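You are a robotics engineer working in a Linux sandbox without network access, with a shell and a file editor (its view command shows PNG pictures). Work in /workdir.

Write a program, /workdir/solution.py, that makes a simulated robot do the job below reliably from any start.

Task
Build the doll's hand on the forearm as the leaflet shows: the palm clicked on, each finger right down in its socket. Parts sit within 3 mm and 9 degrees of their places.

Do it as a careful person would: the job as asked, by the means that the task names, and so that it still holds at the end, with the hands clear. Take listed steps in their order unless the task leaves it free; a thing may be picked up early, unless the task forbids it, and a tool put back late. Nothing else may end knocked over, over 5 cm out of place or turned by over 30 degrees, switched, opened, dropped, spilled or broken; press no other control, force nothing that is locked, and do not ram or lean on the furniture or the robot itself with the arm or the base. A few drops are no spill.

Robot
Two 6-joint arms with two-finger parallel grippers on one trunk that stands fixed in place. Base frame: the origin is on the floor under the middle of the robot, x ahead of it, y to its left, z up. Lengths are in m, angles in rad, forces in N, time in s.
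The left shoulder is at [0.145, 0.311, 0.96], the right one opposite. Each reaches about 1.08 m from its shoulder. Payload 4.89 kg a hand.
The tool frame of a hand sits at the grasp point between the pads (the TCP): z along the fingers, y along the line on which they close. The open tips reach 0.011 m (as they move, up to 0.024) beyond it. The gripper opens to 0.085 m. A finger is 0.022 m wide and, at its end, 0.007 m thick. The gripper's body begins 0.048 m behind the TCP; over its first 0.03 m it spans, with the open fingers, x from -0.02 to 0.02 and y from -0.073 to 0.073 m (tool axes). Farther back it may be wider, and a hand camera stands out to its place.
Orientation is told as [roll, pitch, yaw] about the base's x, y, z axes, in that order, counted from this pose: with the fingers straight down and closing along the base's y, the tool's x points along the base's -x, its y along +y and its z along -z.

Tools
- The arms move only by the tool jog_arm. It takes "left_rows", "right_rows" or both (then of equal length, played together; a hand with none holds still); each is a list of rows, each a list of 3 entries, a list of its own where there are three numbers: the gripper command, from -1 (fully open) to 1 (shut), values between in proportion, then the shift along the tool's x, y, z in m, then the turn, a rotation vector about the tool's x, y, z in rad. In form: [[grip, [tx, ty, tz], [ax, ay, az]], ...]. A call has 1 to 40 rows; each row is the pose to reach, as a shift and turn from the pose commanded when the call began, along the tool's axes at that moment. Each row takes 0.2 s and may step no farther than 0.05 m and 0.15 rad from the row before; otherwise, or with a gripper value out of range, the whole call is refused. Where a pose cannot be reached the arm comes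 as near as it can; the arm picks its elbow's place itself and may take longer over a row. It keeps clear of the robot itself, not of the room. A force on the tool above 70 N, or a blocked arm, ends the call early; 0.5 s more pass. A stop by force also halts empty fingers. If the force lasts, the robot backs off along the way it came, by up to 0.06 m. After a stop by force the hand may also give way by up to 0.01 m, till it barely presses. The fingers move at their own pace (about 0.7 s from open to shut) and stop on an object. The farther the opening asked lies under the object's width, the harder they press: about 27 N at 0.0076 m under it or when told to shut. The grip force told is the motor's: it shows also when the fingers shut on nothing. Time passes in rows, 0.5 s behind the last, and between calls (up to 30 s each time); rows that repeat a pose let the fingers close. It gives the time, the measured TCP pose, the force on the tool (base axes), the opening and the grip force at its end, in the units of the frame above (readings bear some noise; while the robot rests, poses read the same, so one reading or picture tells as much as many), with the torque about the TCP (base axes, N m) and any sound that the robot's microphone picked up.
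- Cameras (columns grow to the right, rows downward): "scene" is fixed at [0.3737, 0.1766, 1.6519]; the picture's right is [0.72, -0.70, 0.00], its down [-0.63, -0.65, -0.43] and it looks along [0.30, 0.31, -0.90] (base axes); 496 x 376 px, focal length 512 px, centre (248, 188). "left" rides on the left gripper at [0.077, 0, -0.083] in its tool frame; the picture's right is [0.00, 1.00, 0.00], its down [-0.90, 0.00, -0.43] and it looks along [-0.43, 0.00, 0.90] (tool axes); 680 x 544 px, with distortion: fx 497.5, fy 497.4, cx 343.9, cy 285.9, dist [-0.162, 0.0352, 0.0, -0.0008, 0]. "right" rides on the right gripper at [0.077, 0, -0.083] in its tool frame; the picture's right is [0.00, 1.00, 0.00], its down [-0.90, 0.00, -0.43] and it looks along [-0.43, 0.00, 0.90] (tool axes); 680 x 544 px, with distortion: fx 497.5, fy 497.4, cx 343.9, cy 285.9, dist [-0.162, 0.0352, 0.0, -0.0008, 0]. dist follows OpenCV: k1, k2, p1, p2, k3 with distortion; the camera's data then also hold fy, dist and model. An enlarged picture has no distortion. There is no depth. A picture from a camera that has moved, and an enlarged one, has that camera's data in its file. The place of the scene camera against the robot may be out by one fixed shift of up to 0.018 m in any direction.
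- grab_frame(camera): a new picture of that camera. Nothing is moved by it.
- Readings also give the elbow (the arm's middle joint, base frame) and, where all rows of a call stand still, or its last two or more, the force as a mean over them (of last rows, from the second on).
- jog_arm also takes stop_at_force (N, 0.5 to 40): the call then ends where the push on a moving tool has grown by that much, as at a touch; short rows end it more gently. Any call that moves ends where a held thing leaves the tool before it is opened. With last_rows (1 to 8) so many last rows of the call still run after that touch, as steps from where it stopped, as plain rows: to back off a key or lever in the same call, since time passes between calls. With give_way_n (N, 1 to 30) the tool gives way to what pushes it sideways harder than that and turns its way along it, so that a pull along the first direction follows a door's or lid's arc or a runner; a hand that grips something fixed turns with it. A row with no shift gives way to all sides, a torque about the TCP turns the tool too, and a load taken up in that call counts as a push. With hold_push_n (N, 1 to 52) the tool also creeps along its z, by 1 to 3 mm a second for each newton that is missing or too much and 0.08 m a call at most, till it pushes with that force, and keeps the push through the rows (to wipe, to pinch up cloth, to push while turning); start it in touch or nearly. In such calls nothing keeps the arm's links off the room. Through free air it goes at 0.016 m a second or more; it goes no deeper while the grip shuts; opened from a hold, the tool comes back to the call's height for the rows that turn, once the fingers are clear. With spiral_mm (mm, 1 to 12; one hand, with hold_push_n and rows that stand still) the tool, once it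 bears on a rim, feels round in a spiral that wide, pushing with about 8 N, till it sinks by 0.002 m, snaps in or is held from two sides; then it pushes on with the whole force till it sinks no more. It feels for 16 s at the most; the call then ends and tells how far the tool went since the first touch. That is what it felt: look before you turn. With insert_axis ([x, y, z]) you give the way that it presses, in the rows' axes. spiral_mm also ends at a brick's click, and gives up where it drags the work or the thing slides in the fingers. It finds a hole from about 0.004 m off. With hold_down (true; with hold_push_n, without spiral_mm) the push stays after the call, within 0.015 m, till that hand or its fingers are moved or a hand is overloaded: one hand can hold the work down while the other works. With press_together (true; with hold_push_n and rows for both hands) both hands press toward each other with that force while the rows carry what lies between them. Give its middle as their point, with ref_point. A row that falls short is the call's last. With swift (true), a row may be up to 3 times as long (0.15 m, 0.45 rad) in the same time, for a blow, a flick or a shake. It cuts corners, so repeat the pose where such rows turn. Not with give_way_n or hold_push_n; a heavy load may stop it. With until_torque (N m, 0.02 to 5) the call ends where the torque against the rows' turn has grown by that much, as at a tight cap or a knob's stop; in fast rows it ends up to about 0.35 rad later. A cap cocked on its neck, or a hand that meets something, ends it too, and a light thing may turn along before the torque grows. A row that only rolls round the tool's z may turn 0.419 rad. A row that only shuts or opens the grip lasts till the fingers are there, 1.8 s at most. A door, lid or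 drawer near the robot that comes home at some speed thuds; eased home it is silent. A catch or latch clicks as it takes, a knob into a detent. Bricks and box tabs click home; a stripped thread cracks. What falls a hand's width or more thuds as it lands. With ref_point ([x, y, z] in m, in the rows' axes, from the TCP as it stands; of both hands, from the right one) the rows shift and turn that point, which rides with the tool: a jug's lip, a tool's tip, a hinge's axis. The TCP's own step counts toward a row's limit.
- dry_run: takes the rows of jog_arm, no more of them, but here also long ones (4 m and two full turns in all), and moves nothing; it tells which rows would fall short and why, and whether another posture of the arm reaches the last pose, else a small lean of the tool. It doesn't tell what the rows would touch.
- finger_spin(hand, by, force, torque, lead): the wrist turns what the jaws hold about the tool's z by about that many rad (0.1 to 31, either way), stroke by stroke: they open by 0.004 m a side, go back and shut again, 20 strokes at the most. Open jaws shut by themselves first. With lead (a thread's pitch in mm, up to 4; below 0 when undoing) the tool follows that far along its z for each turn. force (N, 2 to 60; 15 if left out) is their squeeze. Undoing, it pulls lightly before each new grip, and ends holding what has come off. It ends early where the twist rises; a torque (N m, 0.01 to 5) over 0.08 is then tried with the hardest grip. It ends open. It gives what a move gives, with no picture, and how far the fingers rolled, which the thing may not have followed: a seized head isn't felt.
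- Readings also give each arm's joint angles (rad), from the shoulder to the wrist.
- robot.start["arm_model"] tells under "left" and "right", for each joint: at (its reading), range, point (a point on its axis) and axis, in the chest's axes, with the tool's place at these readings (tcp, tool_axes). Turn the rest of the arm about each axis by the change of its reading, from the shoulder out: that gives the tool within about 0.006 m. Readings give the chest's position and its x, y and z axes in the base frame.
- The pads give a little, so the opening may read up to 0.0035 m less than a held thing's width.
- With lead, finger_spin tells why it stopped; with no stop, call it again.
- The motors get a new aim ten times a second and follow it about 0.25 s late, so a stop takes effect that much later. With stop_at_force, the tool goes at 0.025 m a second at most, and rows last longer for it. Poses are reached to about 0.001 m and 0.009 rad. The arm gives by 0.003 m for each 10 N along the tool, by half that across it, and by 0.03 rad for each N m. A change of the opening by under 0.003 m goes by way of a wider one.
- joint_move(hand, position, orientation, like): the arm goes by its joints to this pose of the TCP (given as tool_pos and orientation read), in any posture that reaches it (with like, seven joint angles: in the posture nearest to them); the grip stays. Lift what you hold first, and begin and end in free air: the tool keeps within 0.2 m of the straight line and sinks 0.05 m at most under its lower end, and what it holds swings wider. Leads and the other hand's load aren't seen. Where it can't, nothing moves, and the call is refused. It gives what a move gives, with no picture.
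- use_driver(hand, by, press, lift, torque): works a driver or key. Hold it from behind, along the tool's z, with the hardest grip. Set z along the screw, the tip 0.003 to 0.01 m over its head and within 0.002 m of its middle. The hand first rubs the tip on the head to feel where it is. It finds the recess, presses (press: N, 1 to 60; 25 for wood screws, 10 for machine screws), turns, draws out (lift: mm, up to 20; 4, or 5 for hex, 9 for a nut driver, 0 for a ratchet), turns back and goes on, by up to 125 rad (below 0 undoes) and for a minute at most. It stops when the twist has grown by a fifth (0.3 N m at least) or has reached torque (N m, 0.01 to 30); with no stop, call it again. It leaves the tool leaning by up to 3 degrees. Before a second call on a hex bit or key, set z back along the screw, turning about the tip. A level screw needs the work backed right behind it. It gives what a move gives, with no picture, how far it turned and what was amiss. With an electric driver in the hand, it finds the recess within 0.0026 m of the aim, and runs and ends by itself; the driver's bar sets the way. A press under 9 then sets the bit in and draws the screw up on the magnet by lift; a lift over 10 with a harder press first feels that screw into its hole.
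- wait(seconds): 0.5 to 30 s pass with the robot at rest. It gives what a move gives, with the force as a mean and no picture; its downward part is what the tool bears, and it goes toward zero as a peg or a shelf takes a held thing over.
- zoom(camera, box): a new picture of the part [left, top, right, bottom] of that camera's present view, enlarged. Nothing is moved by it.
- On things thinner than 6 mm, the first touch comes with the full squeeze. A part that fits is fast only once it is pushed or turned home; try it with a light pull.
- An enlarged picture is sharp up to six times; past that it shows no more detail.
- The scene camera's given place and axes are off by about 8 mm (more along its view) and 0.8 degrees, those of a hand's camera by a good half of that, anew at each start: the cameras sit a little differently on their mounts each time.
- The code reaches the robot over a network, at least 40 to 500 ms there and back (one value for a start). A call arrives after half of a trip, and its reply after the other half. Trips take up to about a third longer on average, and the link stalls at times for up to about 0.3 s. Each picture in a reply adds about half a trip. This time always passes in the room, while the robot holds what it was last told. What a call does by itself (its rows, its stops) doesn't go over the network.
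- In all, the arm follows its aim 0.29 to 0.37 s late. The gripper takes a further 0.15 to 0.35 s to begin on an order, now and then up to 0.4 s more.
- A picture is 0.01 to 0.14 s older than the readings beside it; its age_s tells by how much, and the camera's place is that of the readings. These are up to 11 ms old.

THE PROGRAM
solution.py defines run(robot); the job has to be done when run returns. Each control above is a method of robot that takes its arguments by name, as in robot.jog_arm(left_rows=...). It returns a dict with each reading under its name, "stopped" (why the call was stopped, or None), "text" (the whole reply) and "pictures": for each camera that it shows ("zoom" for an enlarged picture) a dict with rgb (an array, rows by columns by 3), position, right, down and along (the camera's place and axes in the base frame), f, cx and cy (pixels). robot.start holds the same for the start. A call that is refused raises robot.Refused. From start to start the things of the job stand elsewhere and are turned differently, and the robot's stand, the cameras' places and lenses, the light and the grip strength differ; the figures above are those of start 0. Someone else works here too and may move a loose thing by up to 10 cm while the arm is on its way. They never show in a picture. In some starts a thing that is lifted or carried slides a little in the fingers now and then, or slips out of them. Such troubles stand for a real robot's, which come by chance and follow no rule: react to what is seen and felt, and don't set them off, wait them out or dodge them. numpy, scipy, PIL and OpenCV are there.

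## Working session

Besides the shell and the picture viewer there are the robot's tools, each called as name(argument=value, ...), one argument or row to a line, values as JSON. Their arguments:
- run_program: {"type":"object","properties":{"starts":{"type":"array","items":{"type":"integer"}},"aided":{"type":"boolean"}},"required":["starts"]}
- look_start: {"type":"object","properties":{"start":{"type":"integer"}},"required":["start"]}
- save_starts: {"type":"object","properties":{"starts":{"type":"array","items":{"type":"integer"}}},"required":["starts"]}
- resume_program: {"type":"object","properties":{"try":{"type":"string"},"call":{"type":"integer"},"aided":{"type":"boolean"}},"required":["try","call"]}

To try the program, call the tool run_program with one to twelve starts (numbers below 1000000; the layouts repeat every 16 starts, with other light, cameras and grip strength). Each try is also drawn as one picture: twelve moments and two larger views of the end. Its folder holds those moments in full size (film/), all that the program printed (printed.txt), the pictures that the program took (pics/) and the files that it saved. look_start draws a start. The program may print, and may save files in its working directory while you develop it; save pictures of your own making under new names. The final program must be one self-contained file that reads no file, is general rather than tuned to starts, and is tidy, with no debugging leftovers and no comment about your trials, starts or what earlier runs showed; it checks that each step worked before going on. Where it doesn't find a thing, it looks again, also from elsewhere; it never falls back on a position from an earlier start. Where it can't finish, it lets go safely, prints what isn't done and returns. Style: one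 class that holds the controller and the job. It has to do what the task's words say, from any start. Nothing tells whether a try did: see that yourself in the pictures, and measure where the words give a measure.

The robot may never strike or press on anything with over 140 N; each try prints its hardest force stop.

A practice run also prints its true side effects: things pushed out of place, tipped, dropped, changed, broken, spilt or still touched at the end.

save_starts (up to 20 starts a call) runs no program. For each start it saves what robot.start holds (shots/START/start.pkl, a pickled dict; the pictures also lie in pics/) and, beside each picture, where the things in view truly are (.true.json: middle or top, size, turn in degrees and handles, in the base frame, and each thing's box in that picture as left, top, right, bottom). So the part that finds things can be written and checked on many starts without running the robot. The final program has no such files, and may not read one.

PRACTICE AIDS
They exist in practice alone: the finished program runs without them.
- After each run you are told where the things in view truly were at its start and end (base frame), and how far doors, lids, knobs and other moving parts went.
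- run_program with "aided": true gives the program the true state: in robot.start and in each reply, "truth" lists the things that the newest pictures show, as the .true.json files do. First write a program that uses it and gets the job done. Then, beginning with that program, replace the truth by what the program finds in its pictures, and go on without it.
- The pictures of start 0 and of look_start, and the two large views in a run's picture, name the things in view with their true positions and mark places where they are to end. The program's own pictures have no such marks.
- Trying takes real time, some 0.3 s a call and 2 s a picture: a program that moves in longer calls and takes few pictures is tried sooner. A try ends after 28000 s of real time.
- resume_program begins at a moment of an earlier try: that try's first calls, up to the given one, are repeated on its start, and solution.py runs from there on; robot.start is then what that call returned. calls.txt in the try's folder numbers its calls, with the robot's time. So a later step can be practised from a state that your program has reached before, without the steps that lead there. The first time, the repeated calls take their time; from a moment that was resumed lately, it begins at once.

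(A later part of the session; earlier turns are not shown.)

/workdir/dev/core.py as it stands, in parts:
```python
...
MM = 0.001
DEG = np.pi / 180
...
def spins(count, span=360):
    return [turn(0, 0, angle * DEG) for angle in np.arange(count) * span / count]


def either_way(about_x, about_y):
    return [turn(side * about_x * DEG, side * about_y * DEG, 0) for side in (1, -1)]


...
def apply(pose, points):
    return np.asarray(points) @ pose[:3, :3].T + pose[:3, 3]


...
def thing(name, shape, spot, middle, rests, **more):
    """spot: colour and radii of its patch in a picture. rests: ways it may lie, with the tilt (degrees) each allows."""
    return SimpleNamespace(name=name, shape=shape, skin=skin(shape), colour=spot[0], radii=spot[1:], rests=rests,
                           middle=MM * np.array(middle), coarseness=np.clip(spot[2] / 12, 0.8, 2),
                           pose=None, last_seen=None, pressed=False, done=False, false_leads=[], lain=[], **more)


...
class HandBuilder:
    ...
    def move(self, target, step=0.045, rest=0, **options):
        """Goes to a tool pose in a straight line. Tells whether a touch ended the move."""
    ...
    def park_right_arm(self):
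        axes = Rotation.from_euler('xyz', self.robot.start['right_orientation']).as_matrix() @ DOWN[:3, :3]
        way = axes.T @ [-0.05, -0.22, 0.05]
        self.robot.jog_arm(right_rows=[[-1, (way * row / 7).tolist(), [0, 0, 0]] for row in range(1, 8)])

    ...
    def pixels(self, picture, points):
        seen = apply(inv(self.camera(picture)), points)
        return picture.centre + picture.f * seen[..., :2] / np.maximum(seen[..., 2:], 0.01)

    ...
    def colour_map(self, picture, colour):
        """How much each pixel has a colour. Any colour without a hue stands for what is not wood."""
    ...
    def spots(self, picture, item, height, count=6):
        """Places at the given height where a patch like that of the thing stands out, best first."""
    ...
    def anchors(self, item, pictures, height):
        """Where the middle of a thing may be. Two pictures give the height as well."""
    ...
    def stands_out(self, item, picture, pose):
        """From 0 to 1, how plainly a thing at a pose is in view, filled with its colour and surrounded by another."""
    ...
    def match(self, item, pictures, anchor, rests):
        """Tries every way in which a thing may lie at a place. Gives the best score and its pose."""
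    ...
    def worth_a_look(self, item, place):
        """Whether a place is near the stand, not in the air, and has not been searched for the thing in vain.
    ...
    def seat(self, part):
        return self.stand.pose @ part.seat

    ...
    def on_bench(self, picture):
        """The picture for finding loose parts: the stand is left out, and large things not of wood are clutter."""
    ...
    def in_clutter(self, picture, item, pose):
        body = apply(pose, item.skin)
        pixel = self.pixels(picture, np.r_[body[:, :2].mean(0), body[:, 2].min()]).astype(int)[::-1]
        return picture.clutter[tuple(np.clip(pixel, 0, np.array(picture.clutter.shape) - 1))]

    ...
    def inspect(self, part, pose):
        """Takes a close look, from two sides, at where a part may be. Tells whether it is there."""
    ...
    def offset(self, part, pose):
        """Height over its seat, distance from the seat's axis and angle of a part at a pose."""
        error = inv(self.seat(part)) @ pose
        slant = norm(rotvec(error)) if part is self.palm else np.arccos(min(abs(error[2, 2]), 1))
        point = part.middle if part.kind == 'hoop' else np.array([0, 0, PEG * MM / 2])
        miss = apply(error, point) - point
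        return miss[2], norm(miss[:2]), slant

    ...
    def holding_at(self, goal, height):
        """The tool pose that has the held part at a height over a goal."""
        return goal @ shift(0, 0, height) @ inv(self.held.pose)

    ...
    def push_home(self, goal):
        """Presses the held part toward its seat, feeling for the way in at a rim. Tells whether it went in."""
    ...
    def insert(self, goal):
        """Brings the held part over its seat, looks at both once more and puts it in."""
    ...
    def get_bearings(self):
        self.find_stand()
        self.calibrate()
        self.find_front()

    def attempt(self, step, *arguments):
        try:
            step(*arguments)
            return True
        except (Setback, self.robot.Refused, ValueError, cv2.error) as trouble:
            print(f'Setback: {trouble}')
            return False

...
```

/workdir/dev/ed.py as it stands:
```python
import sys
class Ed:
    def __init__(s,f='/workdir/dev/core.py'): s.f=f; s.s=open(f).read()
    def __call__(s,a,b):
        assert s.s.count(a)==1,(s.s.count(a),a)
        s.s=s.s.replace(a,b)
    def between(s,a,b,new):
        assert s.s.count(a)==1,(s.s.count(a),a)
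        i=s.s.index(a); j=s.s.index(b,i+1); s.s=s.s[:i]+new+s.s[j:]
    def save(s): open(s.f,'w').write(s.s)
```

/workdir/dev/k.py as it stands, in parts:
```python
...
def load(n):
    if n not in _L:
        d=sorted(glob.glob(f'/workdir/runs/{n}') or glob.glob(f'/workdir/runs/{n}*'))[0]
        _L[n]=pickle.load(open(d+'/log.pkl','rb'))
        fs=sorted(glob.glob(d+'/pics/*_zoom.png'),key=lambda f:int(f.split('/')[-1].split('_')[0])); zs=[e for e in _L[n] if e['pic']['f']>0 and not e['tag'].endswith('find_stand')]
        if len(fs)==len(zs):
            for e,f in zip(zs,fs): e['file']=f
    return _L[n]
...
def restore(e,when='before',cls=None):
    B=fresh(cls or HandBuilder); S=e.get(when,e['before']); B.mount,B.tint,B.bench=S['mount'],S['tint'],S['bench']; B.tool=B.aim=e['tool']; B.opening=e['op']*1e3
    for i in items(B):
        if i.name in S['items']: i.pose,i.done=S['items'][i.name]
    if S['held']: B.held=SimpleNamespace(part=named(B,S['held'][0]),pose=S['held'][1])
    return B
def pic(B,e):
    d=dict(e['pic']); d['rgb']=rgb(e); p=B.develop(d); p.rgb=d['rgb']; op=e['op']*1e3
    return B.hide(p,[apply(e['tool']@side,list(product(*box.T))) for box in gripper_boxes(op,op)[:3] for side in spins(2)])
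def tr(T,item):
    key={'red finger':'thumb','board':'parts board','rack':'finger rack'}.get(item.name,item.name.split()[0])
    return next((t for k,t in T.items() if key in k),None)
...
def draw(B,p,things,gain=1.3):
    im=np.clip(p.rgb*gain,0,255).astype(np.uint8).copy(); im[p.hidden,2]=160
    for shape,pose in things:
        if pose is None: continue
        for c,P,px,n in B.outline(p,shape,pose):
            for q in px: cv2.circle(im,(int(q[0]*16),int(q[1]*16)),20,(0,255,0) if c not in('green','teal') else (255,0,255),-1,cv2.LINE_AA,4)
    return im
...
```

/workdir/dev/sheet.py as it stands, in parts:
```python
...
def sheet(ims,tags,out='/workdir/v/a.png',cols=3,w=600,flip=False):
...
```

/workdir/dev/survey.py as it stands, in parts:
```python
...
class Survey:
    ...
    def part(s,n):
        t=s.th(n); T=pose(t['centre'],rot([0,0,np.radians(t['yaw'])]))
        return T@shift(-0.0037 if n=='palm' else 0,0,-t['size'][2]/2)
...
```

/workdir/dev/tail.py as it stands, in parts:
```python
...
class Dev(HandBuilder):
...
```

```bash
cd /workdir/dev; cat k.py; cat tail.py; cat r1.py; cat x_drop.py; cat mk.sh; cat show.sh; cat fin.py; ls /workdir
```

```text
import sys,time,json,glob,re,pickle; sys.path.insert(0,'/workdir/dev')
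from core import *
from sheet import sheet
np.set_printoptions(suppress=True,precision=2,linewidth=170)
class Fake:
    class Refused(Exception): pass
    def __init__(s,k=0): s.start=pickle.load(open(f'/workdir/shots/{k}/start.pkl','rb'))
_L={}
def load(n):
    if n not in _L:
        d=sorted(glob.glob(f'/workdir/runs/{n}') or glob.glob(f'/workdir/runs/{n}*'))[0]
        _L[n]=pickle.load(open(d+'/log.pkl','rb'))
        fs=sorted(glob.glob(d+'/pics/*_zoom.png'),key=lambda f:int(f.split('/')[-1].split('_')[0])); zs=[e for e in _L[n] if e['pic']['f']>0 and not e['tag'].endswith('find_stand')]
        if len(fs)==len(zs):
            for e,f in zip(zs,fs): e['file']=f
    return _L[n]
def rgb(e):
    p=e['pic']
    if 'png' in p: return cv2.imdecode(p['png'],1)
    if 'rgb' in p: return p['rgb']
    return (cv2.imread(e['file']) if 'file' in e else cv2.imdecode(p['jpg'],1))[...,::-1].copy()
def items(B): return (B.stand,B.board,B.tang,B.rack,*B.parts)
def named(B,name): return next(i for i in items(B) if i.name.startswith(name))
_B={}
def fresh(cls=HandBuilder):
    if cls not in _B: _B[cls]=cls(Fake())
    B=copy(_B[cls]); m={id(i):copy(i) for i in items(B)}
    for k,v in list(vars(B).items()):
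        if id(v) in m: setattr(B,k,m[id(v)])
    B.parts=[m[id(i)] for i in B.parts]; B.fingers=[m[id(i)] for i in B.fingers]; B.failed_grasps=[]
    for i in m.values(): i.false_leads=[]; i.lain=[]
    return B
def restore(e,when='before',cls=None):
    B=fresh(cls or HandBuilder); S=e.get(when,e['before']); B.mount,B.tint,B.bench=S['mount'],S['tint'],S['bench']; B.tool=B.aim=e['tool']; B.opening=e['op']*1e3
    for i in items(B):
        if i.name in S['items']: i.pose,i.done=S['items'][i.name]
    if S['held']: B.held=SimpleNamespace(part=named(B,S['held'][0]),pose=S['held'][1])
    return B
def pic(B,e):
    d=dict(e['pic']); d['rgb']=rgb(e); p=B.develop(d); p.rgb=d['rgb']; op=e['op']*1e3
    return B.hide(p,[apply(e['tool']@side,list(product(*box.T))) for box in gripper_boxes(op,op)[:3] for side in spins(2)])
def tr(T,item):
    key={'red finger':'thumb','board':'parts board','rack':'finger rack'}.get(item.name,item.name.split()[0])
    return next((t for k,t in T.items() if key in k),None)
def err(T,item,pose):
    t=tr(T,item)
    if pose is None: return 'None'
    if t is None: return '%s'%(pose[:3,3]*1e3)
    c=apply(pose,[0.0037*(item.name=='palm'),0,t['size'][2]/2])
    return '%s tilt %.0f/%d yaw %.0f/%d'%(((c-t['centre'])*1e3).round(1),np.arccos(np.clip(pose[2,2],-1,1))/DEG,t['tilt'],np.arctan2(pose[1,0],pose[0,0])/DEG,t['yaw'])
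def draw(B,p,things,gain=1.3):
    im=np.clip(p.rgb*gain,0,255).astype(np.uint8).copy(); im[p.hidden,2]=160
    for shape,pose in things:
        if pose is None: continue
        for c,P,px,n in B.outline(p,shape,pose):
            for q in px: cv2.circle(im,(int(q[0]*16),int(q[1]*16)),20,(0,255,0) if c not in('green','teal') else (255,0,255),-1,cv2.LINE_AA,4)
    return im
def overlay(e,when='after'):
    B=restore(e,when); p=pic(B,e)
    th=[(i.shape,B.tool@B.held.pose if B.held and B.held.part is i else i.pose) for i in items(B)]
    return draw(B,p,th)
if __name__=='__main__':   # k.py run:idx,idx-idx run:regex ... [cols w]
    S=[]; num=[int(a) for a in sys.argv[1:] if a.isdigit()]
    for a in sys.argv[1:]:
        if ':' not in a: continue
        n,q=a.split(':'); L=load(n)
        if q[0].isdigit():
            for r in q.split(','):
                r=[int(x) for x in r.split('-')]; S+=[(n,i,L[i]) for i in range(r[0],r[-1]+1)]
        else: S+=[(n,i,e) for i,e in enumerate(L) if re.search(q,e['part']+' '+e['tag'])]
    raw='raw' in sys.argv
    sheet([np.clip(rgb(e)*1.3,0,255).astype(np.uint8) if raw else overlay(e) for _,_,e in S[:24]],[f"{n}:{i} {e['part']} {e['tag'].split('/')[-1]}" for n,i,e in S],cols=num[0] if num else 3,w=num[1] if len(num)>1 else 560,flip=True)


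# ---------------------------------------------------------------- development only
import base64, sys, time, pickle, traceback, builtins
np.set_printoptions(suppress=True, precision=1, linewidth=200)
OUT = None
HOOKS = {}
MAXCALLS = 520
RESUME = None
MAIN = lambda B: B.run()


def dbg(*a):
    print(*a, file=OUT, flush=True)


class Spy:
    def __init__(s, robot):
        s.robot, s.start, s.Refused, s.n, s.T, s.t, s.log, s.B = robot, robot.start, robot.Refused, 0, {}, 0, [], None
        s.note(robot.start)
        s.states = {}

    def note(s, r):
        s.t = r.get('t', s.t)
        for t in r.get('truth') or []:
            s.T[t['name']] = dict(t, at=s.t)

    def __getattr__(s, name):
        def call(**kw):
            if s.n >= MAXCALLS:
                raise RuntimeError('call budget')
            s.states[s.n] = s.B.state()
            try:
                r = getattr(s.robot, name)(**kw)
            except s.Refused as e:
                dbg('      REFUSED', name, e)
                raise
            s.n += 1
            s.note(r)
            B = s.B
            chain = '/'.join(f.name for f in traceback.extract_stack()[:-1] if hasattr(HandBuilder, f.name) and f.name not in ('run', 'build_hand', 'attempt', 'snap', 'jog'))
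            if r.get('pictures') and name in ('zoom', 'grab_frame'):
                p = dict(next(iter(r['pictures'].values())))
                p['jpg'] = cv2.imencode('.jpg', p.pop('rgb')[..., ::-1], [cv2.IMWRITE_JPEG_QUALITY, 93, cv2.IMWRITE_JPEG_SAMPLING_FACTOR, cv2.IMWRITE_JPEG_SAMPLING_FACTOR_444])[1]
                s.log.append(dict(n=s.n, tag=chain, pic=p, tool=B.tool.copy(), op=B.opening / 1e3, T={k: dict(v) for k, v in s.T.items()}, t=s.t, before=B.state(), part=B.now))
                dbg(f'    #{s.n} t={s.t:.0f} PIC[{len(s.log) - 1}] {chain}')
            elif name == 'jog_arm' and 'left_rows' in kw:
                row = kw['left_rows'][-1]
                goal = B.aim @ shift(*row[1]) @ turn(*row[2])
                tool = shift(*r['left_tool_pos'])
                tool[:3, :3] = Rotation.from_euler('xyz', r['left_orientation']).as_matrix() @ DOWN[:3, :3]
                e = inv(goal) @ tool
                opt = {k: v for k, v in kw.items() if k not in ('left_rows', 'insert_axis')}
                dbg(f'    #{s.n} t={s.t:.0f} {chain.split("/", 1)[-1]} x{len(kw["left_rows"])} at', tool[:3, 3] * 1e3, 'rpy', np.degrees(r['left_orientation']).round(), 'err', e[:3, 3] * 1e3, (rotvec(e) * 1e3).round(),
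                    'F', r['left_force'], 'op', r['left_opening'], opt or '', r['stopped'] or '', r.get('heard') or '')
                if 'hold_push_n' in kw or norm(e[:3, 3]) > 0.01 and not opt:
                    dbg('       TEXT', r['text'].split('left_tool_pos')[0][:400].replace('\n', ' | '), r['left_joint angles'])
            else:
                dbg(f'    #{s.n} t={s.t:.0f} {name}', r.get('stopped') or '')
            return r
        return call


class Dev(HandBuilder):
    now = ''

    def items(s):
        return (s.stand, s.board, s.tang, s.rack, *s.parts)

    def state(s):
        return dict(mount=s.mount.copy(), tint=s.tint, bench=s.bench, items={i.name: (None if i.pose is None else i.pose.copy(), i.done) for i in s.items()}, pressed=[i.name for i in s.items() if i.pressed],
                    held=s.held and (s.held.part.name, s.held.pose.copy(), s.held.grip, s.held.taken), grip=s.grip, aim=s.aim.copy(), last_seen={i.name: i.last_seen for i in s.items()})

    def restore(s, S, reply):
        s.read(reply)
        s.mount, s.tint, s.bench, s.aim, s.grip = S['mount'], S['tint'], S['bench'], s.tool, S.get('grip', 1)
        for i in s.items():
            i.pose, i.done = S['items'].get(i.name, (None, False))
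            i.last_seen = S.get('last_seen', {}).get(i.name)
            i.pressed = i.done or i.name in S.get("pressed", ())
        if S['held']:
            part = next(p for p in s.parts if p.name == S['held'][0])
            s.held = SimpleNamespace(part=part, pose=S['held'][1], grip=S['held'][2] if len(S['held']) > 2 else part.grips[0], taken=S['held'][3] if len(S['held']) > 2 else part.pose)
        s.park_right_arm = s.get_bearings = lambda: None
        s.is_bare = lambda place: s.overview is not None and HandBuilder.is_bare(s, place)

    def truth(s, item):
        key = {'red finger': 'thumb', 'board': 'parts board', 'rack': 'finger rack'}.get(item.name, item.name.split()[0])
        return next((t for k, t in s.robot.T.items() if key in k), None)

    def err(s, item, pose):
        t = s.truth(item)
        if pose is None:
            return 'None'
        c = apply(pose, [0.0037 * (item.name == 'palm'), 0, (t['size'][2] / 2 if t else 0)])
        mine = 'tilt %.0f yaw %.0f' % (np.arccos(np.clip(pose[2, 2], -1, 1)) / DEG, np.arctan2(pose[1, 0], pose[0, 0]) / DEG)
        return f"{(c - t['centre']) * 1e3} {mine} (true {t['tilt']} {t['yaw']:.0f} age {s.robot.t - t['at']:.0f})" if t else f'{c * 1e3} {mine}'

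    def build(s, part):
        s.now = part.name
        dbg('=====', part.name)
        super().build(part)

    def attempt(s, step, *a):
        try:
            step(*a)
            return True
        except (Setback, s.robot.Refused) as e:
            dbg('  SETBACK', e)
            print(f'#{s.robot.n} setback: {e}')
            return False

    def fit(s, *a, **k):
        s.q, pose = super().fit(*a, **k)
        s.qs = getattr(s, 'qs', [])[-8:] + [round(s.q, 2)]
        return s.q, pose


def after(name, say):
    def method(s, *a, **k):
        t0 = time.process_time()
        r = getattr(HandBuilder, name)(s, *a, **k)
        try:
            dbg(f'  {name} [{time.process_time() - t0:.1f}s]', say(s, r, *a, **k))
        except Exception as e:
            dbg('  ', name, 'say failed', repr(e))
        if s.robot.log:
            s.robot.log[-1]['after'] = s.state()
        if name in HOOKS:
            HOOKS[name](s, r, *a)
        return r
    if hasattr(HandBuilder, name):
        setattr(Dev, name, method)


after('find_stand', lambda s, r: (s.err(s.stand, s.stand.pose), s.tint))
after('calibrate', lambda s, r: f'{s.err(s.stand, s.stand.pose)} mount {s.mount[:3, 3] * 1e3} {rotvec(s.mount) * 1e3} q {s.qs[-5:]}')
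after('find_front', lambda s, r: s.err(s.stand, s.stand.pose))
after('follow_stand', lambda s, r: s.err(s.stand, s.stand.pose))
after('track_stand', lambda s, r, *a: f'{r} q {s.q:.2f} {s.err(s.stand, s.stand.pose)}')
after('track_held', lambda s, r, *a: f'q {s.qs[-3:]} in hand {s.held.pose[:3, 3] * 1e3} moved {(s.held.pose @ s.held.grip.pose)[:3, 3] * 1e3} {rotvec(s.held.pose @ s.held.grip.pose) / DEG} vs truth {s.err(s.held.part, s.tool @ s.held.pose)}')
after('take_stock', lambda s, r, *a, **k: '\n' + '\n'.join(f'        {i.name}: {s.err(i, i.pose)}' for i in s.items()[1:] if not i.done and i.pose is not None))
after('inspect', lambda s, r, part, *a: f'{part.name} {s.err(part, part.pose)}')
after('plan', lambda s, r, part: r and f'lie {r.lie} awk {r.awkward} leeway {r.grip.leeway} run {r.grip.run_in} cost {r.grip.cost:.1f} opening {r.grip.opening} in part {r.grip.pose[:3, 3] * 1e3} z {r.grip.pose[:3, 2].round(2).tolist()} take {s.posture(r.start @ r.grip.pose)[0] / DEG} put {s.posture(r.goal @ r.grip.pose)[0] / DEG}')
after('ring_lean', lambda s, r: f'{norm(r) / DEG:.1f} {r / DEG} true {s.truth(s.ring) and s.truth(s.ring)["tilt"]} finger {s.truth(s.fingers[3]) and s.truth(s.fingers[3])["tilt"]} q {s.qs[-2:]}')
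after('make_room', lambda s, r, *a: f'slid {s.stand.slid * 1e3} {s.rack.slid * 1e3}')
after('grasp', lambda s, r, part, *a: f'op {s.opening:.1f} {s.err(part, s.tool @ s.held.pose)}')
after('push_home', lambda s, r, goal: f'{r} at {(inv(s.stand.pose @ goal) @ s.tool @ s.held.pose)[:3, 3] * 1e3} {s.sounds}')
after('check', lambda s, r, *a: '\n' + '\n'.join(f'        {p.name}: done {p.done} offset {np.array(s.offset(p, p.pose)) / [MM, MM, DEG]} {s.err(p, p.pose)}' for p in s.parts if p.pose is not None and (p.done or p is a[0])) + f' q {s.qs}')


def run(robot):
    global OUT
    OUT = open('dbg.txt', 'w')
    spy = Spy(robot)
    if RESUME:
        spy.start, S, spy.n = pickle.loads(base64.b64decode(RESUME))
        spy.start['pictures']['left']['rgb'] = np.zeros((544, 680, 3), np.uint8)
    B = spy.B = Dev(spy)
    try:
        if RESUME:
            B.restore(S, robot.start if 'left_tool_pos' in robot.start else robot.wait(seconds=0.5))
        MAIN(B)
    except Exception:
        dbg(traceback.format_exc())
        print(traceback.format_exc()[-200:])
    print(f'calls {spy.n} pictures {len(spy.log)} t {spy.t:.0f} cpu {time.process_time():.0f}')
    pickle.dump(spy.log, open('log.pkl', 'wb'))
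    start = {k: v for k, v in spy.start.items() if k not in ('pictures', 'truth')}
    start['pictures'] = {'left': {k: v for k, v in spy.start['pictures']['left'].items() if k != 'rgb'}}
    pickle.dump((start, spy.states), open('states.pkl', 'wb'))
# regression of inspect: python3 r1.py part-regex [run-regex]
from k import *
import k as K
from multiprocessing import Pool
def cases(run):
    L=load(run); out=[]; i=0
    while i<len(L)-1:
        if L[i]['tag'].endswith('inspect/look_twice') and L[i+1]['tag'].endswith('inspect/look_twice'):
            out.append(i); i+=2
        else: i+=1
    return out
def one(run,i):
    L=load(run); e=L[i+1]; B=restore(e); part=named(B,e['part']); t=tr(e['T'],part)
    if t is None or e['t']-t['at']>1: return None
    P=[pic(B,x) for x in L[i:i+2]]; c=np.array(t['centre'])
    if max(norm(B.pixels(p,c)-[340,272]) for p in P)>230: return None
    part.pose=None
    return B,part,P,t,e
def work(run):
    res=[]
    try: I=cases(run)
    except Exception as x: return []
    for i in I:
        e=load(run)[i]
        if not re.search(sys.argv[1],e['part']): continue
        r=one(run,i)
        if not r: continue
        B,part,P,t,e=r; t0=time.process_time()
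        pose=B.detect(part,[B.on_bench(p) for p in P],near=np.array(t['centre']))
        if pose is not None and part is not B.palm: pose=B.settled(part,pose)
        if pose is None: res.append((run,i,part.name,t['tilt'],None,None,time.process_time()-t0)); continue
        d=(apply(pose,[0.0037*(part.name=='palm'),0,t['size'][2]/2])-t['centre'])*1e3; tilt=np.arccos(np.clip(pose[2,2],-1,1))/DEG
        tt=min(t['tilt'],180-t['tilt']) if part.kind=='hoop' else t['tilt']
        res.append((run,i,part.name,tt,d,tilt-tt,time.process_time()-t0))
    K._L.clear()
    return res
if __name__=='__main__':
    runs=[d.split('/')[-2] for d in sorted(glob.glob('/workdir/runs/*/log.pkl'))]
    runs=[r for r in runs if r>='016' and re.search(sys.argv[2] if len(sys.argv)>2 else '',r)]
    R=sum(Pool(2).map(work,runs,1),[])
    bad=[r for r in R if r[4] is None or norm(r[4])>2.2 or abs(r[5])>6]
    for r in bad: print(r[0],r[1],r[2],'true tilt',r[3],r[4] if r[4] is None else r[4].round(1),r[5] and round(r[5]))
    good=[r for r in R if not any(r is b for b in bad)]
    print(len(R),'cases',len(bad),'bad; rms',np.sqrt(np.mean([r[4]**2 for r in good],0)),'tilt rms %.1f'%np.sqrt(np.mean([r[5]**2 for r in good])),'time %.1f'%np.mean([r[6] for r in R]), 'tilted', sum(r[3]>5 for r in R))


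DROPS = {'cuff', 'palm', 'pink finger', 'red finger', 'green finger', 'yellow finger', 'purple finger', 'ring'}
MAXCALLS = 800


def drop_lift(s):
    HandBuilder.lift(s)
    part = s.held.part
    if part.name in DROPS and not RESUME_DONE(s, part):
        DROPS.discard(part.name)
        rng = np.random.default_rng(int(abs(s.robot.start['left_tool_pos'][0]) * 1e5 + s.robot.start['pictures']['left']['f'] * 100) + s.robot.n)
        top = apply(s.stand.pose, [0, 0, 0.1])
        roll = s.posture(s.aim)[0][3]
        heading = s.posture(s.stand.pose @ DOWN)[0][0]
        target = s.view(top + apply(turn(0, 0, heading + 0.8), [0.05, 0, 0]), 0.2, 0.42, 0.8)
        here = s.aloft(s.aim)
        s.move(here)
        pose = s.aloft(next(s.between(here, target, [rng.uniform(0.3, 1)])))
        s.move(pose)
        s.grip, s.held = 1 - 2 * (s.held.grip.width + 10) / 85, None
        s.jog([s.aim] * 4)
        s.grip, part.pose, part.last_seen = -1.0, None, s.tool[:3, 3]
        raise Setback(f'DROP the {part.name}')


RESUME_DONE = lambda s, part: False
Dev.lift = drop_lift


def drop_attempt(s, step, *a):
    try:
        step(*a)
        return True
    except (Setback, s.robot.Refused) as e:
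        dbg('  SETBACK', e)
        s.notes.append(' '.join(w for w in str(e).split() if w not in ('the', 'is', 'finger', 'there') and w not in s.now.split())[:22])
        return False


Dev.attempt = drop_attempt


def MAIN(B):
    B.notes = []
    B.park_right_arm()
    B.get_bearings()
    for part in list(B.parts):
        if part.done or part is B.ring and not B.fingers[3].done:
            continue
        B.notes, n0 = [], B.robot.n
        try:
            for k in range(8):
                if not B.attempt(B.build, part):
                    B.attempt(B.recover)
                elif part.done:
                    B.failed_grasps = []
                    break
                else:
                    B.notes.append('.')
        except GiveUp as e:
            B.notes.append('LOST')
        t = B.truth(part)
        print(f"{part.name.split()[0]} #{n0} {'ok' if part.done else 'FAIL %s t%d' % ([round(c * 1e3) for c in t['centre']], t['tilt'])}", '|'.join(n for n in B.notes if n != 'DROP'), end='; ')
        if not part.done:
            B.failed_grasps = []
            if part is B.palm:
                break
            B.parts.remove(part)
            part.pose = None
    print([p.name for p in B.parts if not p.done])
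#!/bin/bash
# mk.sh [extra files]: solution.py = core + tail + extras
cd /workdir/dev; cat core.py tail.py "$@" > ../solution.py; python3 -m py_compile ../solution.py; rm -rf ../__pycache__
#!/bin/bash
# show.sh run [from] [to]: condensed log
f=$(ls -d /workdir/runs/$1*/dbg.txt | head -1)
awk -v a=${2:-0} -v b=${3:-99999} '{ if (match($0,/^    #[0-9]+/)) n=substr($0,6,RLENGTH-5)+0; if (n>=a && n<=b) print }' $f | grep -vE '^    #.*(fly/move|settle|set_opening x1 )' | grep -E -v "${X:-^XXX}" | cut -c1-${W:-215} | sed 's/build\/build\///; s/build\///'
"""final truth in the stand's frame: fin.py RUNGLOB"""
from k import *
import os
B=fresh()
for d in sorted(glob.glob('/workdir/runs/'+sys.argv[1]+'*')):
    L=pickle.load(open(d+'/log.pkl','rb')); T=L[-1]['T']; s=T['forearm stand']
    S=shift(*s['centre'][:2],0.73)@turn(0,0,s['yaw']*DEG); out=[]
    for p in B.parts:
        t=tr(T,p); c=apply(inv(S),t['centre']); want=apply(p.seat,[0.0037*(p is B.palm),0,t['size'][2]/2])
        tilt=np.degrees(np.arccos(p.seat[2,2])); tt=min(t['tilt'],180-t['tilt'])
        e=(c-want)*1e3
        out.append(f"{p.name[:3]} {norm(e[:2]):.1f} {e[2]:+.1f} {tt-tilt:+.0f}°")
    print(os.path.basename(d)[4:],' | '.join(out))
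dev
pics
runs
shots
solution.py
start0
v
```

```bash
cd /workdir/dev; cat > z1.py <<'E'
from k import *
L=load('036_start115')
for i in range(70,84): print(i,L[i]['n'],L[i]['part'],L[i]['tag'])
B=restore(L[78]); part=B.fingers[1]
P=[B.on_bench(pic(B,e)) for e in L[78:80]]
near=apply(B.seat(part),part.middle)
print('near',near*1e3, tr(L[79]['T'],part))
for p in P:
    print('px',B.pixels(p,near), 'spots',np.array(B.spots(p,part,near[2]))*1e3)
A=B.anchors(part,P,near[2]); print('anchors',np.array(A)*1e3)
for a in A:
    print(a*1e3,B.worth_a_look(part,a))
    s,pose=B.match(part,P,a,part.rests+[(B.seat(part),10)])
    print(s, None if pose is None else (B.offset(part,pose), [B.in_clutter(p,part,pose) for p in P],[B.stands_out(part,p,pose) for p in P]))
ims=[]
for p in P:
    ims.append(draw(B,p,[(part.shape,B.seat(part))])); ims.append(np.repeat((B.colour_map(p,'red')*255).astype(np.uint8)[...,None],3,2)|(p.clutter[...,None]*np.array([0,0,120],np.uint8)))
sheet(ims,['']*4,cols=2,w=680,flip=True)
E
python3 z1.py
```

```text
70 276 red finger build/build/place/make_room/slide/follow_stand
71 278 red finger build/build/locate/inspect/look_twice
72 280 red finger build/build/locate/inspect/look_twice
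73 285 red finger build/build/place/grasp
74 292 red finger build/build/place/insert/look_over_stand
75 296 red finger build/build/place/insert
76 305 red finger build/build/place/check
77 307 red finger build/build/check
78 309 red finger build/build/locate/inspect/look_twice
79 311 red finger build/build/locate/inspect/look_twice
80 313 red finger build/build/locate
81 315 red finger build/build/locate
82 317 red finger build/build/locate
83 319 red finger build/build/locate
near [610.55 346.43 862.92] {'name': 'red-tipped thumb', 'centre': [0.611, 0.354, 0.852], 'size': [0.01, 0.01, 0.04], 'yaw': -76.0, 'tilt': 47, 'foot_top_z': [0.834, 0.87], 'at': 759.7}
px [349.73 271.55] spots []
px [342.32 291.62] spots [[610.3  345.47 862.92]
 [609.67 337.34 862.92]]
anchors []
```

View /workdir/v/a.png

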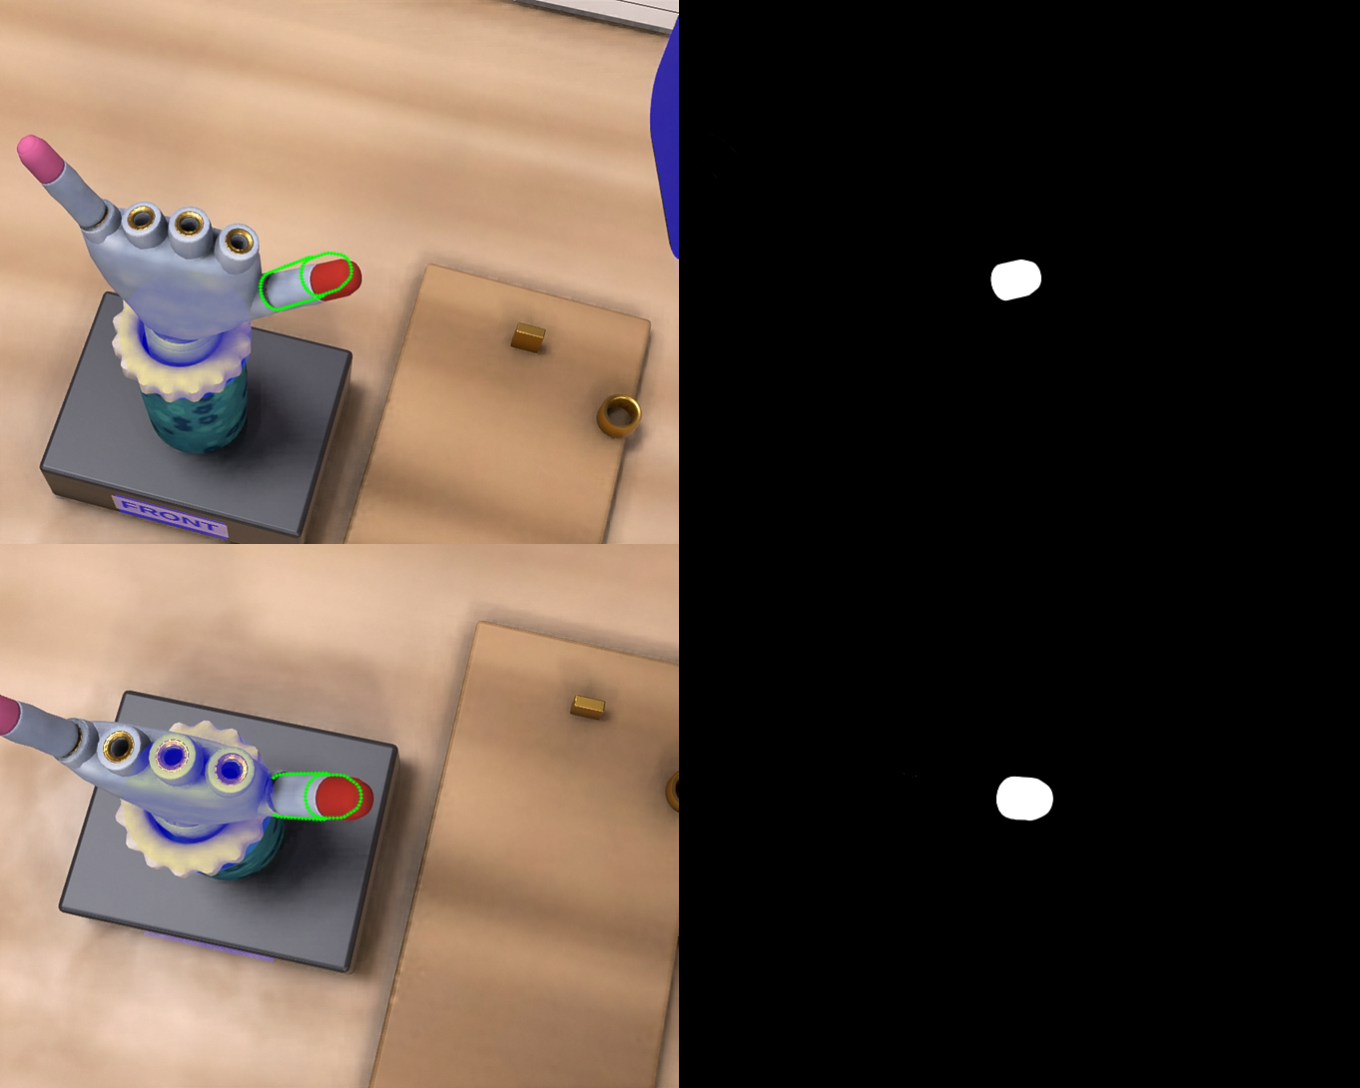

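```bash
cd /workdir/dev; cat > /tmp/e.py <<'E'
import sys; sys.path.insert(0,'/workdir/dev')
from ed import Ed
e=Ed()
e("""    return thing(colour + ' finger', shape, (colour, 0, 5, 9), (0, 0, length - 6), rests, kind='finger', push=9,
                 turns=spins(24), lies=[either_way(0, tilt) for tilt in (90, 120, 60, 145)], grips=ways,
""","""    return thing(colour + ' finger', shape, (colour, 0, 1.35 * r, r + 5), (0, 0, length - 6), rests, kind='finger',
                 push=9, turns=spins(24), lies=[either_way(0, tilt) for tilt in (90, 120, 60, 145)], grips=ways,
""")
e.save()
E
python3 /tmp/e.py; python3 z1.py | tail -12; ./show.sh 036_start115 290 312 | head -60
```

```text
78 309 red finger build/build/locate/inspect/look_twice
79 311 red finger build/build/locate/inspect/look_twice
80 313 red finger build/build/locate
81 315 red finger build/build/locate
82 317 red finger build/build/locate
83 319 red finger build/build/locate
near [610.55 346.43 862.92] {'name': 'red-tipped thumb', 'centre': [0.611, 0.354, 0.852], 'size': [0.01, 0.01, 0.04], 'yaw': -76.0, 'tilt': 47, 'foot_top_z': [0.834, 0.87], 'at': 759.7}
px [349.73 271.55] spots [[608.78 344.58 862.92]]
px [342.32 291.62] spots [[610.45 344.68 862.92]]
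anchors [[611.04 344.87 859.07]]
[611.04 344.87 859.07] True
0.7071944231940668 ((np.float64(-0.00020832725725878666), np.float64(0.0019374530079211327), np.float64(0.06925408896932629)), [np.False_, np.False_], [np.float64(1.0), np.float64(1.0)])
    #292 t=712 PIC[74] place/insert/look_over_stand
  track_held [0.1s] q [0.77, 0.77, 0.34] in hand [-14.8  -0.1  42. ] moved [-0.6 -0.1 -2.2] [ 0. -0.  0.] vs truth [ 2.4 -0.6  2.8] tilt 44 yaw 162 (true 44 -96 age 0)
  track_stand [0.2s] True q 0.76 [-0.7 -0.2  1. ] tilt 0 yaw -97 (true 0 -98 age 0)
    #294 t=719 place/insert/fly/creep/move x9 at [585.7 305.7 912.4] rpy [-52.  32. 139.] err [ 0.9 -0.9 -1.5] [-6.  1. -1.] F [-0.1, -0.2, 0.3] op 0.0095 {'stop_at_force': 6}  
    #295 t=722 place/insert/creep/move x8 at [589.5 332.5 880.3] rpy [-52.  32. 139.] err [-1.5  0.4  1.8] [ 1.  5. -0.] F [0.0, -0.5, 0.8] op 0.0095 {'stop_at_force': 6}  
    #296 t=722 PIC[75] place/insert
  track_held [0.1s] q [0.66, 0.67, 0.38] in hand [-14.8  -0.2  42.5] moved [-0.7 -0.1 -1.8] [ 0. -0.  0.] vs truth [-0.3 -1.1  2.2] tilt 42 yaw 173 (true 41 -75 age 0)
  track_stand [0.1s] True q 0.80 [0.2 0.1 1. ] tilt 0 yaw -97 (true 0 -98 age 0)
    #297 t=723 place/insert/creep/move x3 at [589.8 333.7 879.5] rpy [-52.  31. 139.] err [0.5 0.4 0. ] [ 1. -9.  2.] F [-1.0, -0.6, -0.2] op 0.0095 {'stop_at_force': 6}  
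    #298 t=730 place/insert/push_home x28 at [589.3 343.6 869.1] rpy [-53.  33. 137.] err [-10.9   0.    8.9] [-0. 36.  2.] F [0.1, -5.8, 5.9] op 0.0095 {'hold_push_n': 9, 'give_way_n': 1}  
       TEXT t: 729.5 |  [0.084, 0.648, 0.0, 2.393, 4.018, 2.009, 2.531]
    #299 t=736 place/insert/push_home x28 at [589.3 343.6 869.1] rpy [-53.  33. 137.] err [ 0. -0. -0.] [ 1. -1. -1.] F [-1.2, -3.8, 6.6] op 0.0095 {'hold_push_n': 9}  
       TEXT t: 735.7 |  [0.086, 0.648, 0.0, 2.391, 4.013, 2.012, 2.531]
  push_home [0.0s] True at [0.1 0.1 2.7] 
    #300 t=738 place/let_go/set_opening x3 at [589.3 343.7 869.2] rpy [-53.  33. 137.] err [-0.  -0.1 -0. ] [-0. -0.  0.] F [0.1, -0.3, -1.0] op 0.0198   
    #301 t=740 place/let_go x6 at [549.2 326.4 893.3] rpy [-53.  33. 137.] err [-1.7  0.3  2.1] [-0. -0.  0.] F [-1.1, -0.3, 0.3] op 0.0198   
    #305 t=752 PIC[76] place/check
  track_stand [0.1s] True q 0.74 [ 0.3 -0.2  1. ] tilt 0 yaw -98 (true 0 -98 age 0)
  check [0.3s] 
        cuff: done True offset [-0.3 36.3  0.5] [12.3 33.4 -0.2] tilt 0 yaw -100 (true 0 -143 age 0)
        palm: done True offset [ 0.9 36.1  3. ] [10.6 34.8  1.1] tilt 1 yaw -100 (true 0 -97 age 0)
        pink finger: done True offset [1.1 0.3 4.7] [ 0.6 -0.4  0.2] tilt 25 yaw -98 (true 26 140 age 0)
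        red finger: done False offset [1.4 0.3 5.1] [0.1 0.2 0.7] tilt 46 yaw -98 (true 47 -76 age 0) q [0.8, 0.74, 0.74, 0.85, 0.85, 0.42, 0.85, 0.85, 0.39]
===== red finger
    #307 t=754 PIC[77] check
  track_stand [0.1s] True q 0.74 [-0.  -0.4  1. ] tilt 0 yaw -98 (true 0 -98 age 0)
  check [0.3s] 
        cuff: done True offset [-0.3 36.5  0.5] [12.3 33.4 -0.2] tilt 0 yaw -100 (true 0 -143 age 0)
        palm: done True offset [ 0.9 36.3  3. ] [10.6 34.8  1.1] tilt 1 yaw -100 (true 0 -97 age 0)
        pink finger: done True offset [1.2 0.3 4.8] [ 0.3 -0.6  0.3] tilt 25 yaw -98 (true 26 140 age 0)
        red finger: done False offset [1.4 0.3 5. ] [-0.3  0.1  0.7] tilt 46 yaw -98 (true 47 -76 age 0) q [0.39, 0.74, 0.74, 0.86, 0.85, 0.44, 0.86, 0.86, 0.38]
    #309 t=758 PIC[78] locate/inspect/look_twice
    #311 t=760 PIC[79] locate/inspect/look_twice
  take_stock [0.1s] 
        board: [-0.6 -0.1  0.3] tilt 0 yaw 81 (true 0 -99 age 0)
        tang: [664.2 278.7 736.4] tilt 1 yaw 81
        rack: [-1.9  0.4  0.4] tilt 0 yaw 81 (true 0 -99 age 0)
        green finger: [-1.6  1.4 -0.3] tilt 0 yaw -12 (true 0 -99 age 0)
        yellow finger: [ 0.3  2.2 -0.1] tilt 2 yaw 22 (true 0 -100 age 0)
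        purple finger: [-0.2  1.9 -0.5] tilt 0 yaw 14 (true 0 -99 age 0)
        ring: [ 0.8  0.6 -1.6] tilt 55 yaw -130 (true 0 66 age 0)
  inspect [0.4s] red finger None
```

```bash
cd /workdir/dev; time python3 r1.py 'finger' '^03[0-9]' 2>&1 | tail -30
```

```text
030_start62 47 purple finger true tilt 0 [ 1.5 -0.  -1.7] 0.0
031_start63 35 green finger true tilt 0 [-0.  -1.4 -2.2] 0.0
032_start63 35 green finger true tilt 0 [-0.3 -1.3 -2.3] 0.0
034_start77 47 purple finger true tilt 0 [ 1.2  0.1 -2.2] 0.0
035_start108 23 pink finger true tilt 0 [ 1.1  0.3 -1.9] 0.0
036_start113 51 pink finger true tilt 90 [-0.2 -1.1  3.8] 12
036_start113 116 yellow finger true tilt 90 [ 0.7 -1.   2.1] 4
036_start115 190 purple finger true tilt 90 [0.9 0.2 2.1] 5
036_start118 120 yellow finger true tilt 90 [ 0.2 -0.1  2.2] 4
036_start118 123 yellow finger true tilt 90 [ 0.5 -0.4  2.3] 4
036_start126 106 yellow finger true tilt 90 [ 0.7 -0.3 -2.2] 0.0
263 cases 11 bad; rms [0.62 0.5  0.79] tilt rms 0.6 time 1.0 tilted 78
real	2m24.161s
user	4m37.366s
sys	0m6.626s
```

```bash
cd /workdir/dev; cat > x_seat.py <<'E'


MAXCALLS = 900
ONCE = set()


def half_push(s, goal):
    part = s.held.part
    if part.kind == 'finger' and part.name not in ONCE:
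        ONCE.add(part.name)
        s.move(s.holding_at(s.stand.pose @ goal, 6 * MM), 0.003, stop_at_force=4)
        return True
    return HandBuilder.push_home(s, goal)


Dev.push_home = half_push


def MAIN(B):
    B.park_right_arm()
    B.get_bearings()
    for part in list(B.parts):
        B.now = part.name
        keep = part.pose, part.last_seen
        try:
            r0 = B.inspect(part, B.seat(part))
        except Setback as e:
            r0 = str(e)
        ghost = r0 is True and np.round(np.array(B.offset(part, part.pose)) / [MM, MM, DEG], 1)
        part.pose, part.last_seen = keep
        n0, notes = B.robot.n, []
        for k in range(6):
            if not B.attempt(B.build, part):
                B.attempt(B.recover)
                notes.append('S')
            elif part.done:
                B.failed_grasps = []
                break
            else:
                notes.append('.')
        done, pose = part.done, part.pose
        part.done = False
        r1 = B.inspect(part, B.seat(part))
        off = r1 and np.round(np.array(B.offset(part, part.pose)) / [MM, MM, DEG], 1)
        part.done, part.pose = done, pose
        print(part.name.split()[0], 'before', r0, ghost, ''.join(notes), done, 'after', off, end='; ')
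    print()
E
./mk.sh x_seat.py
```

```text
(no output)
```

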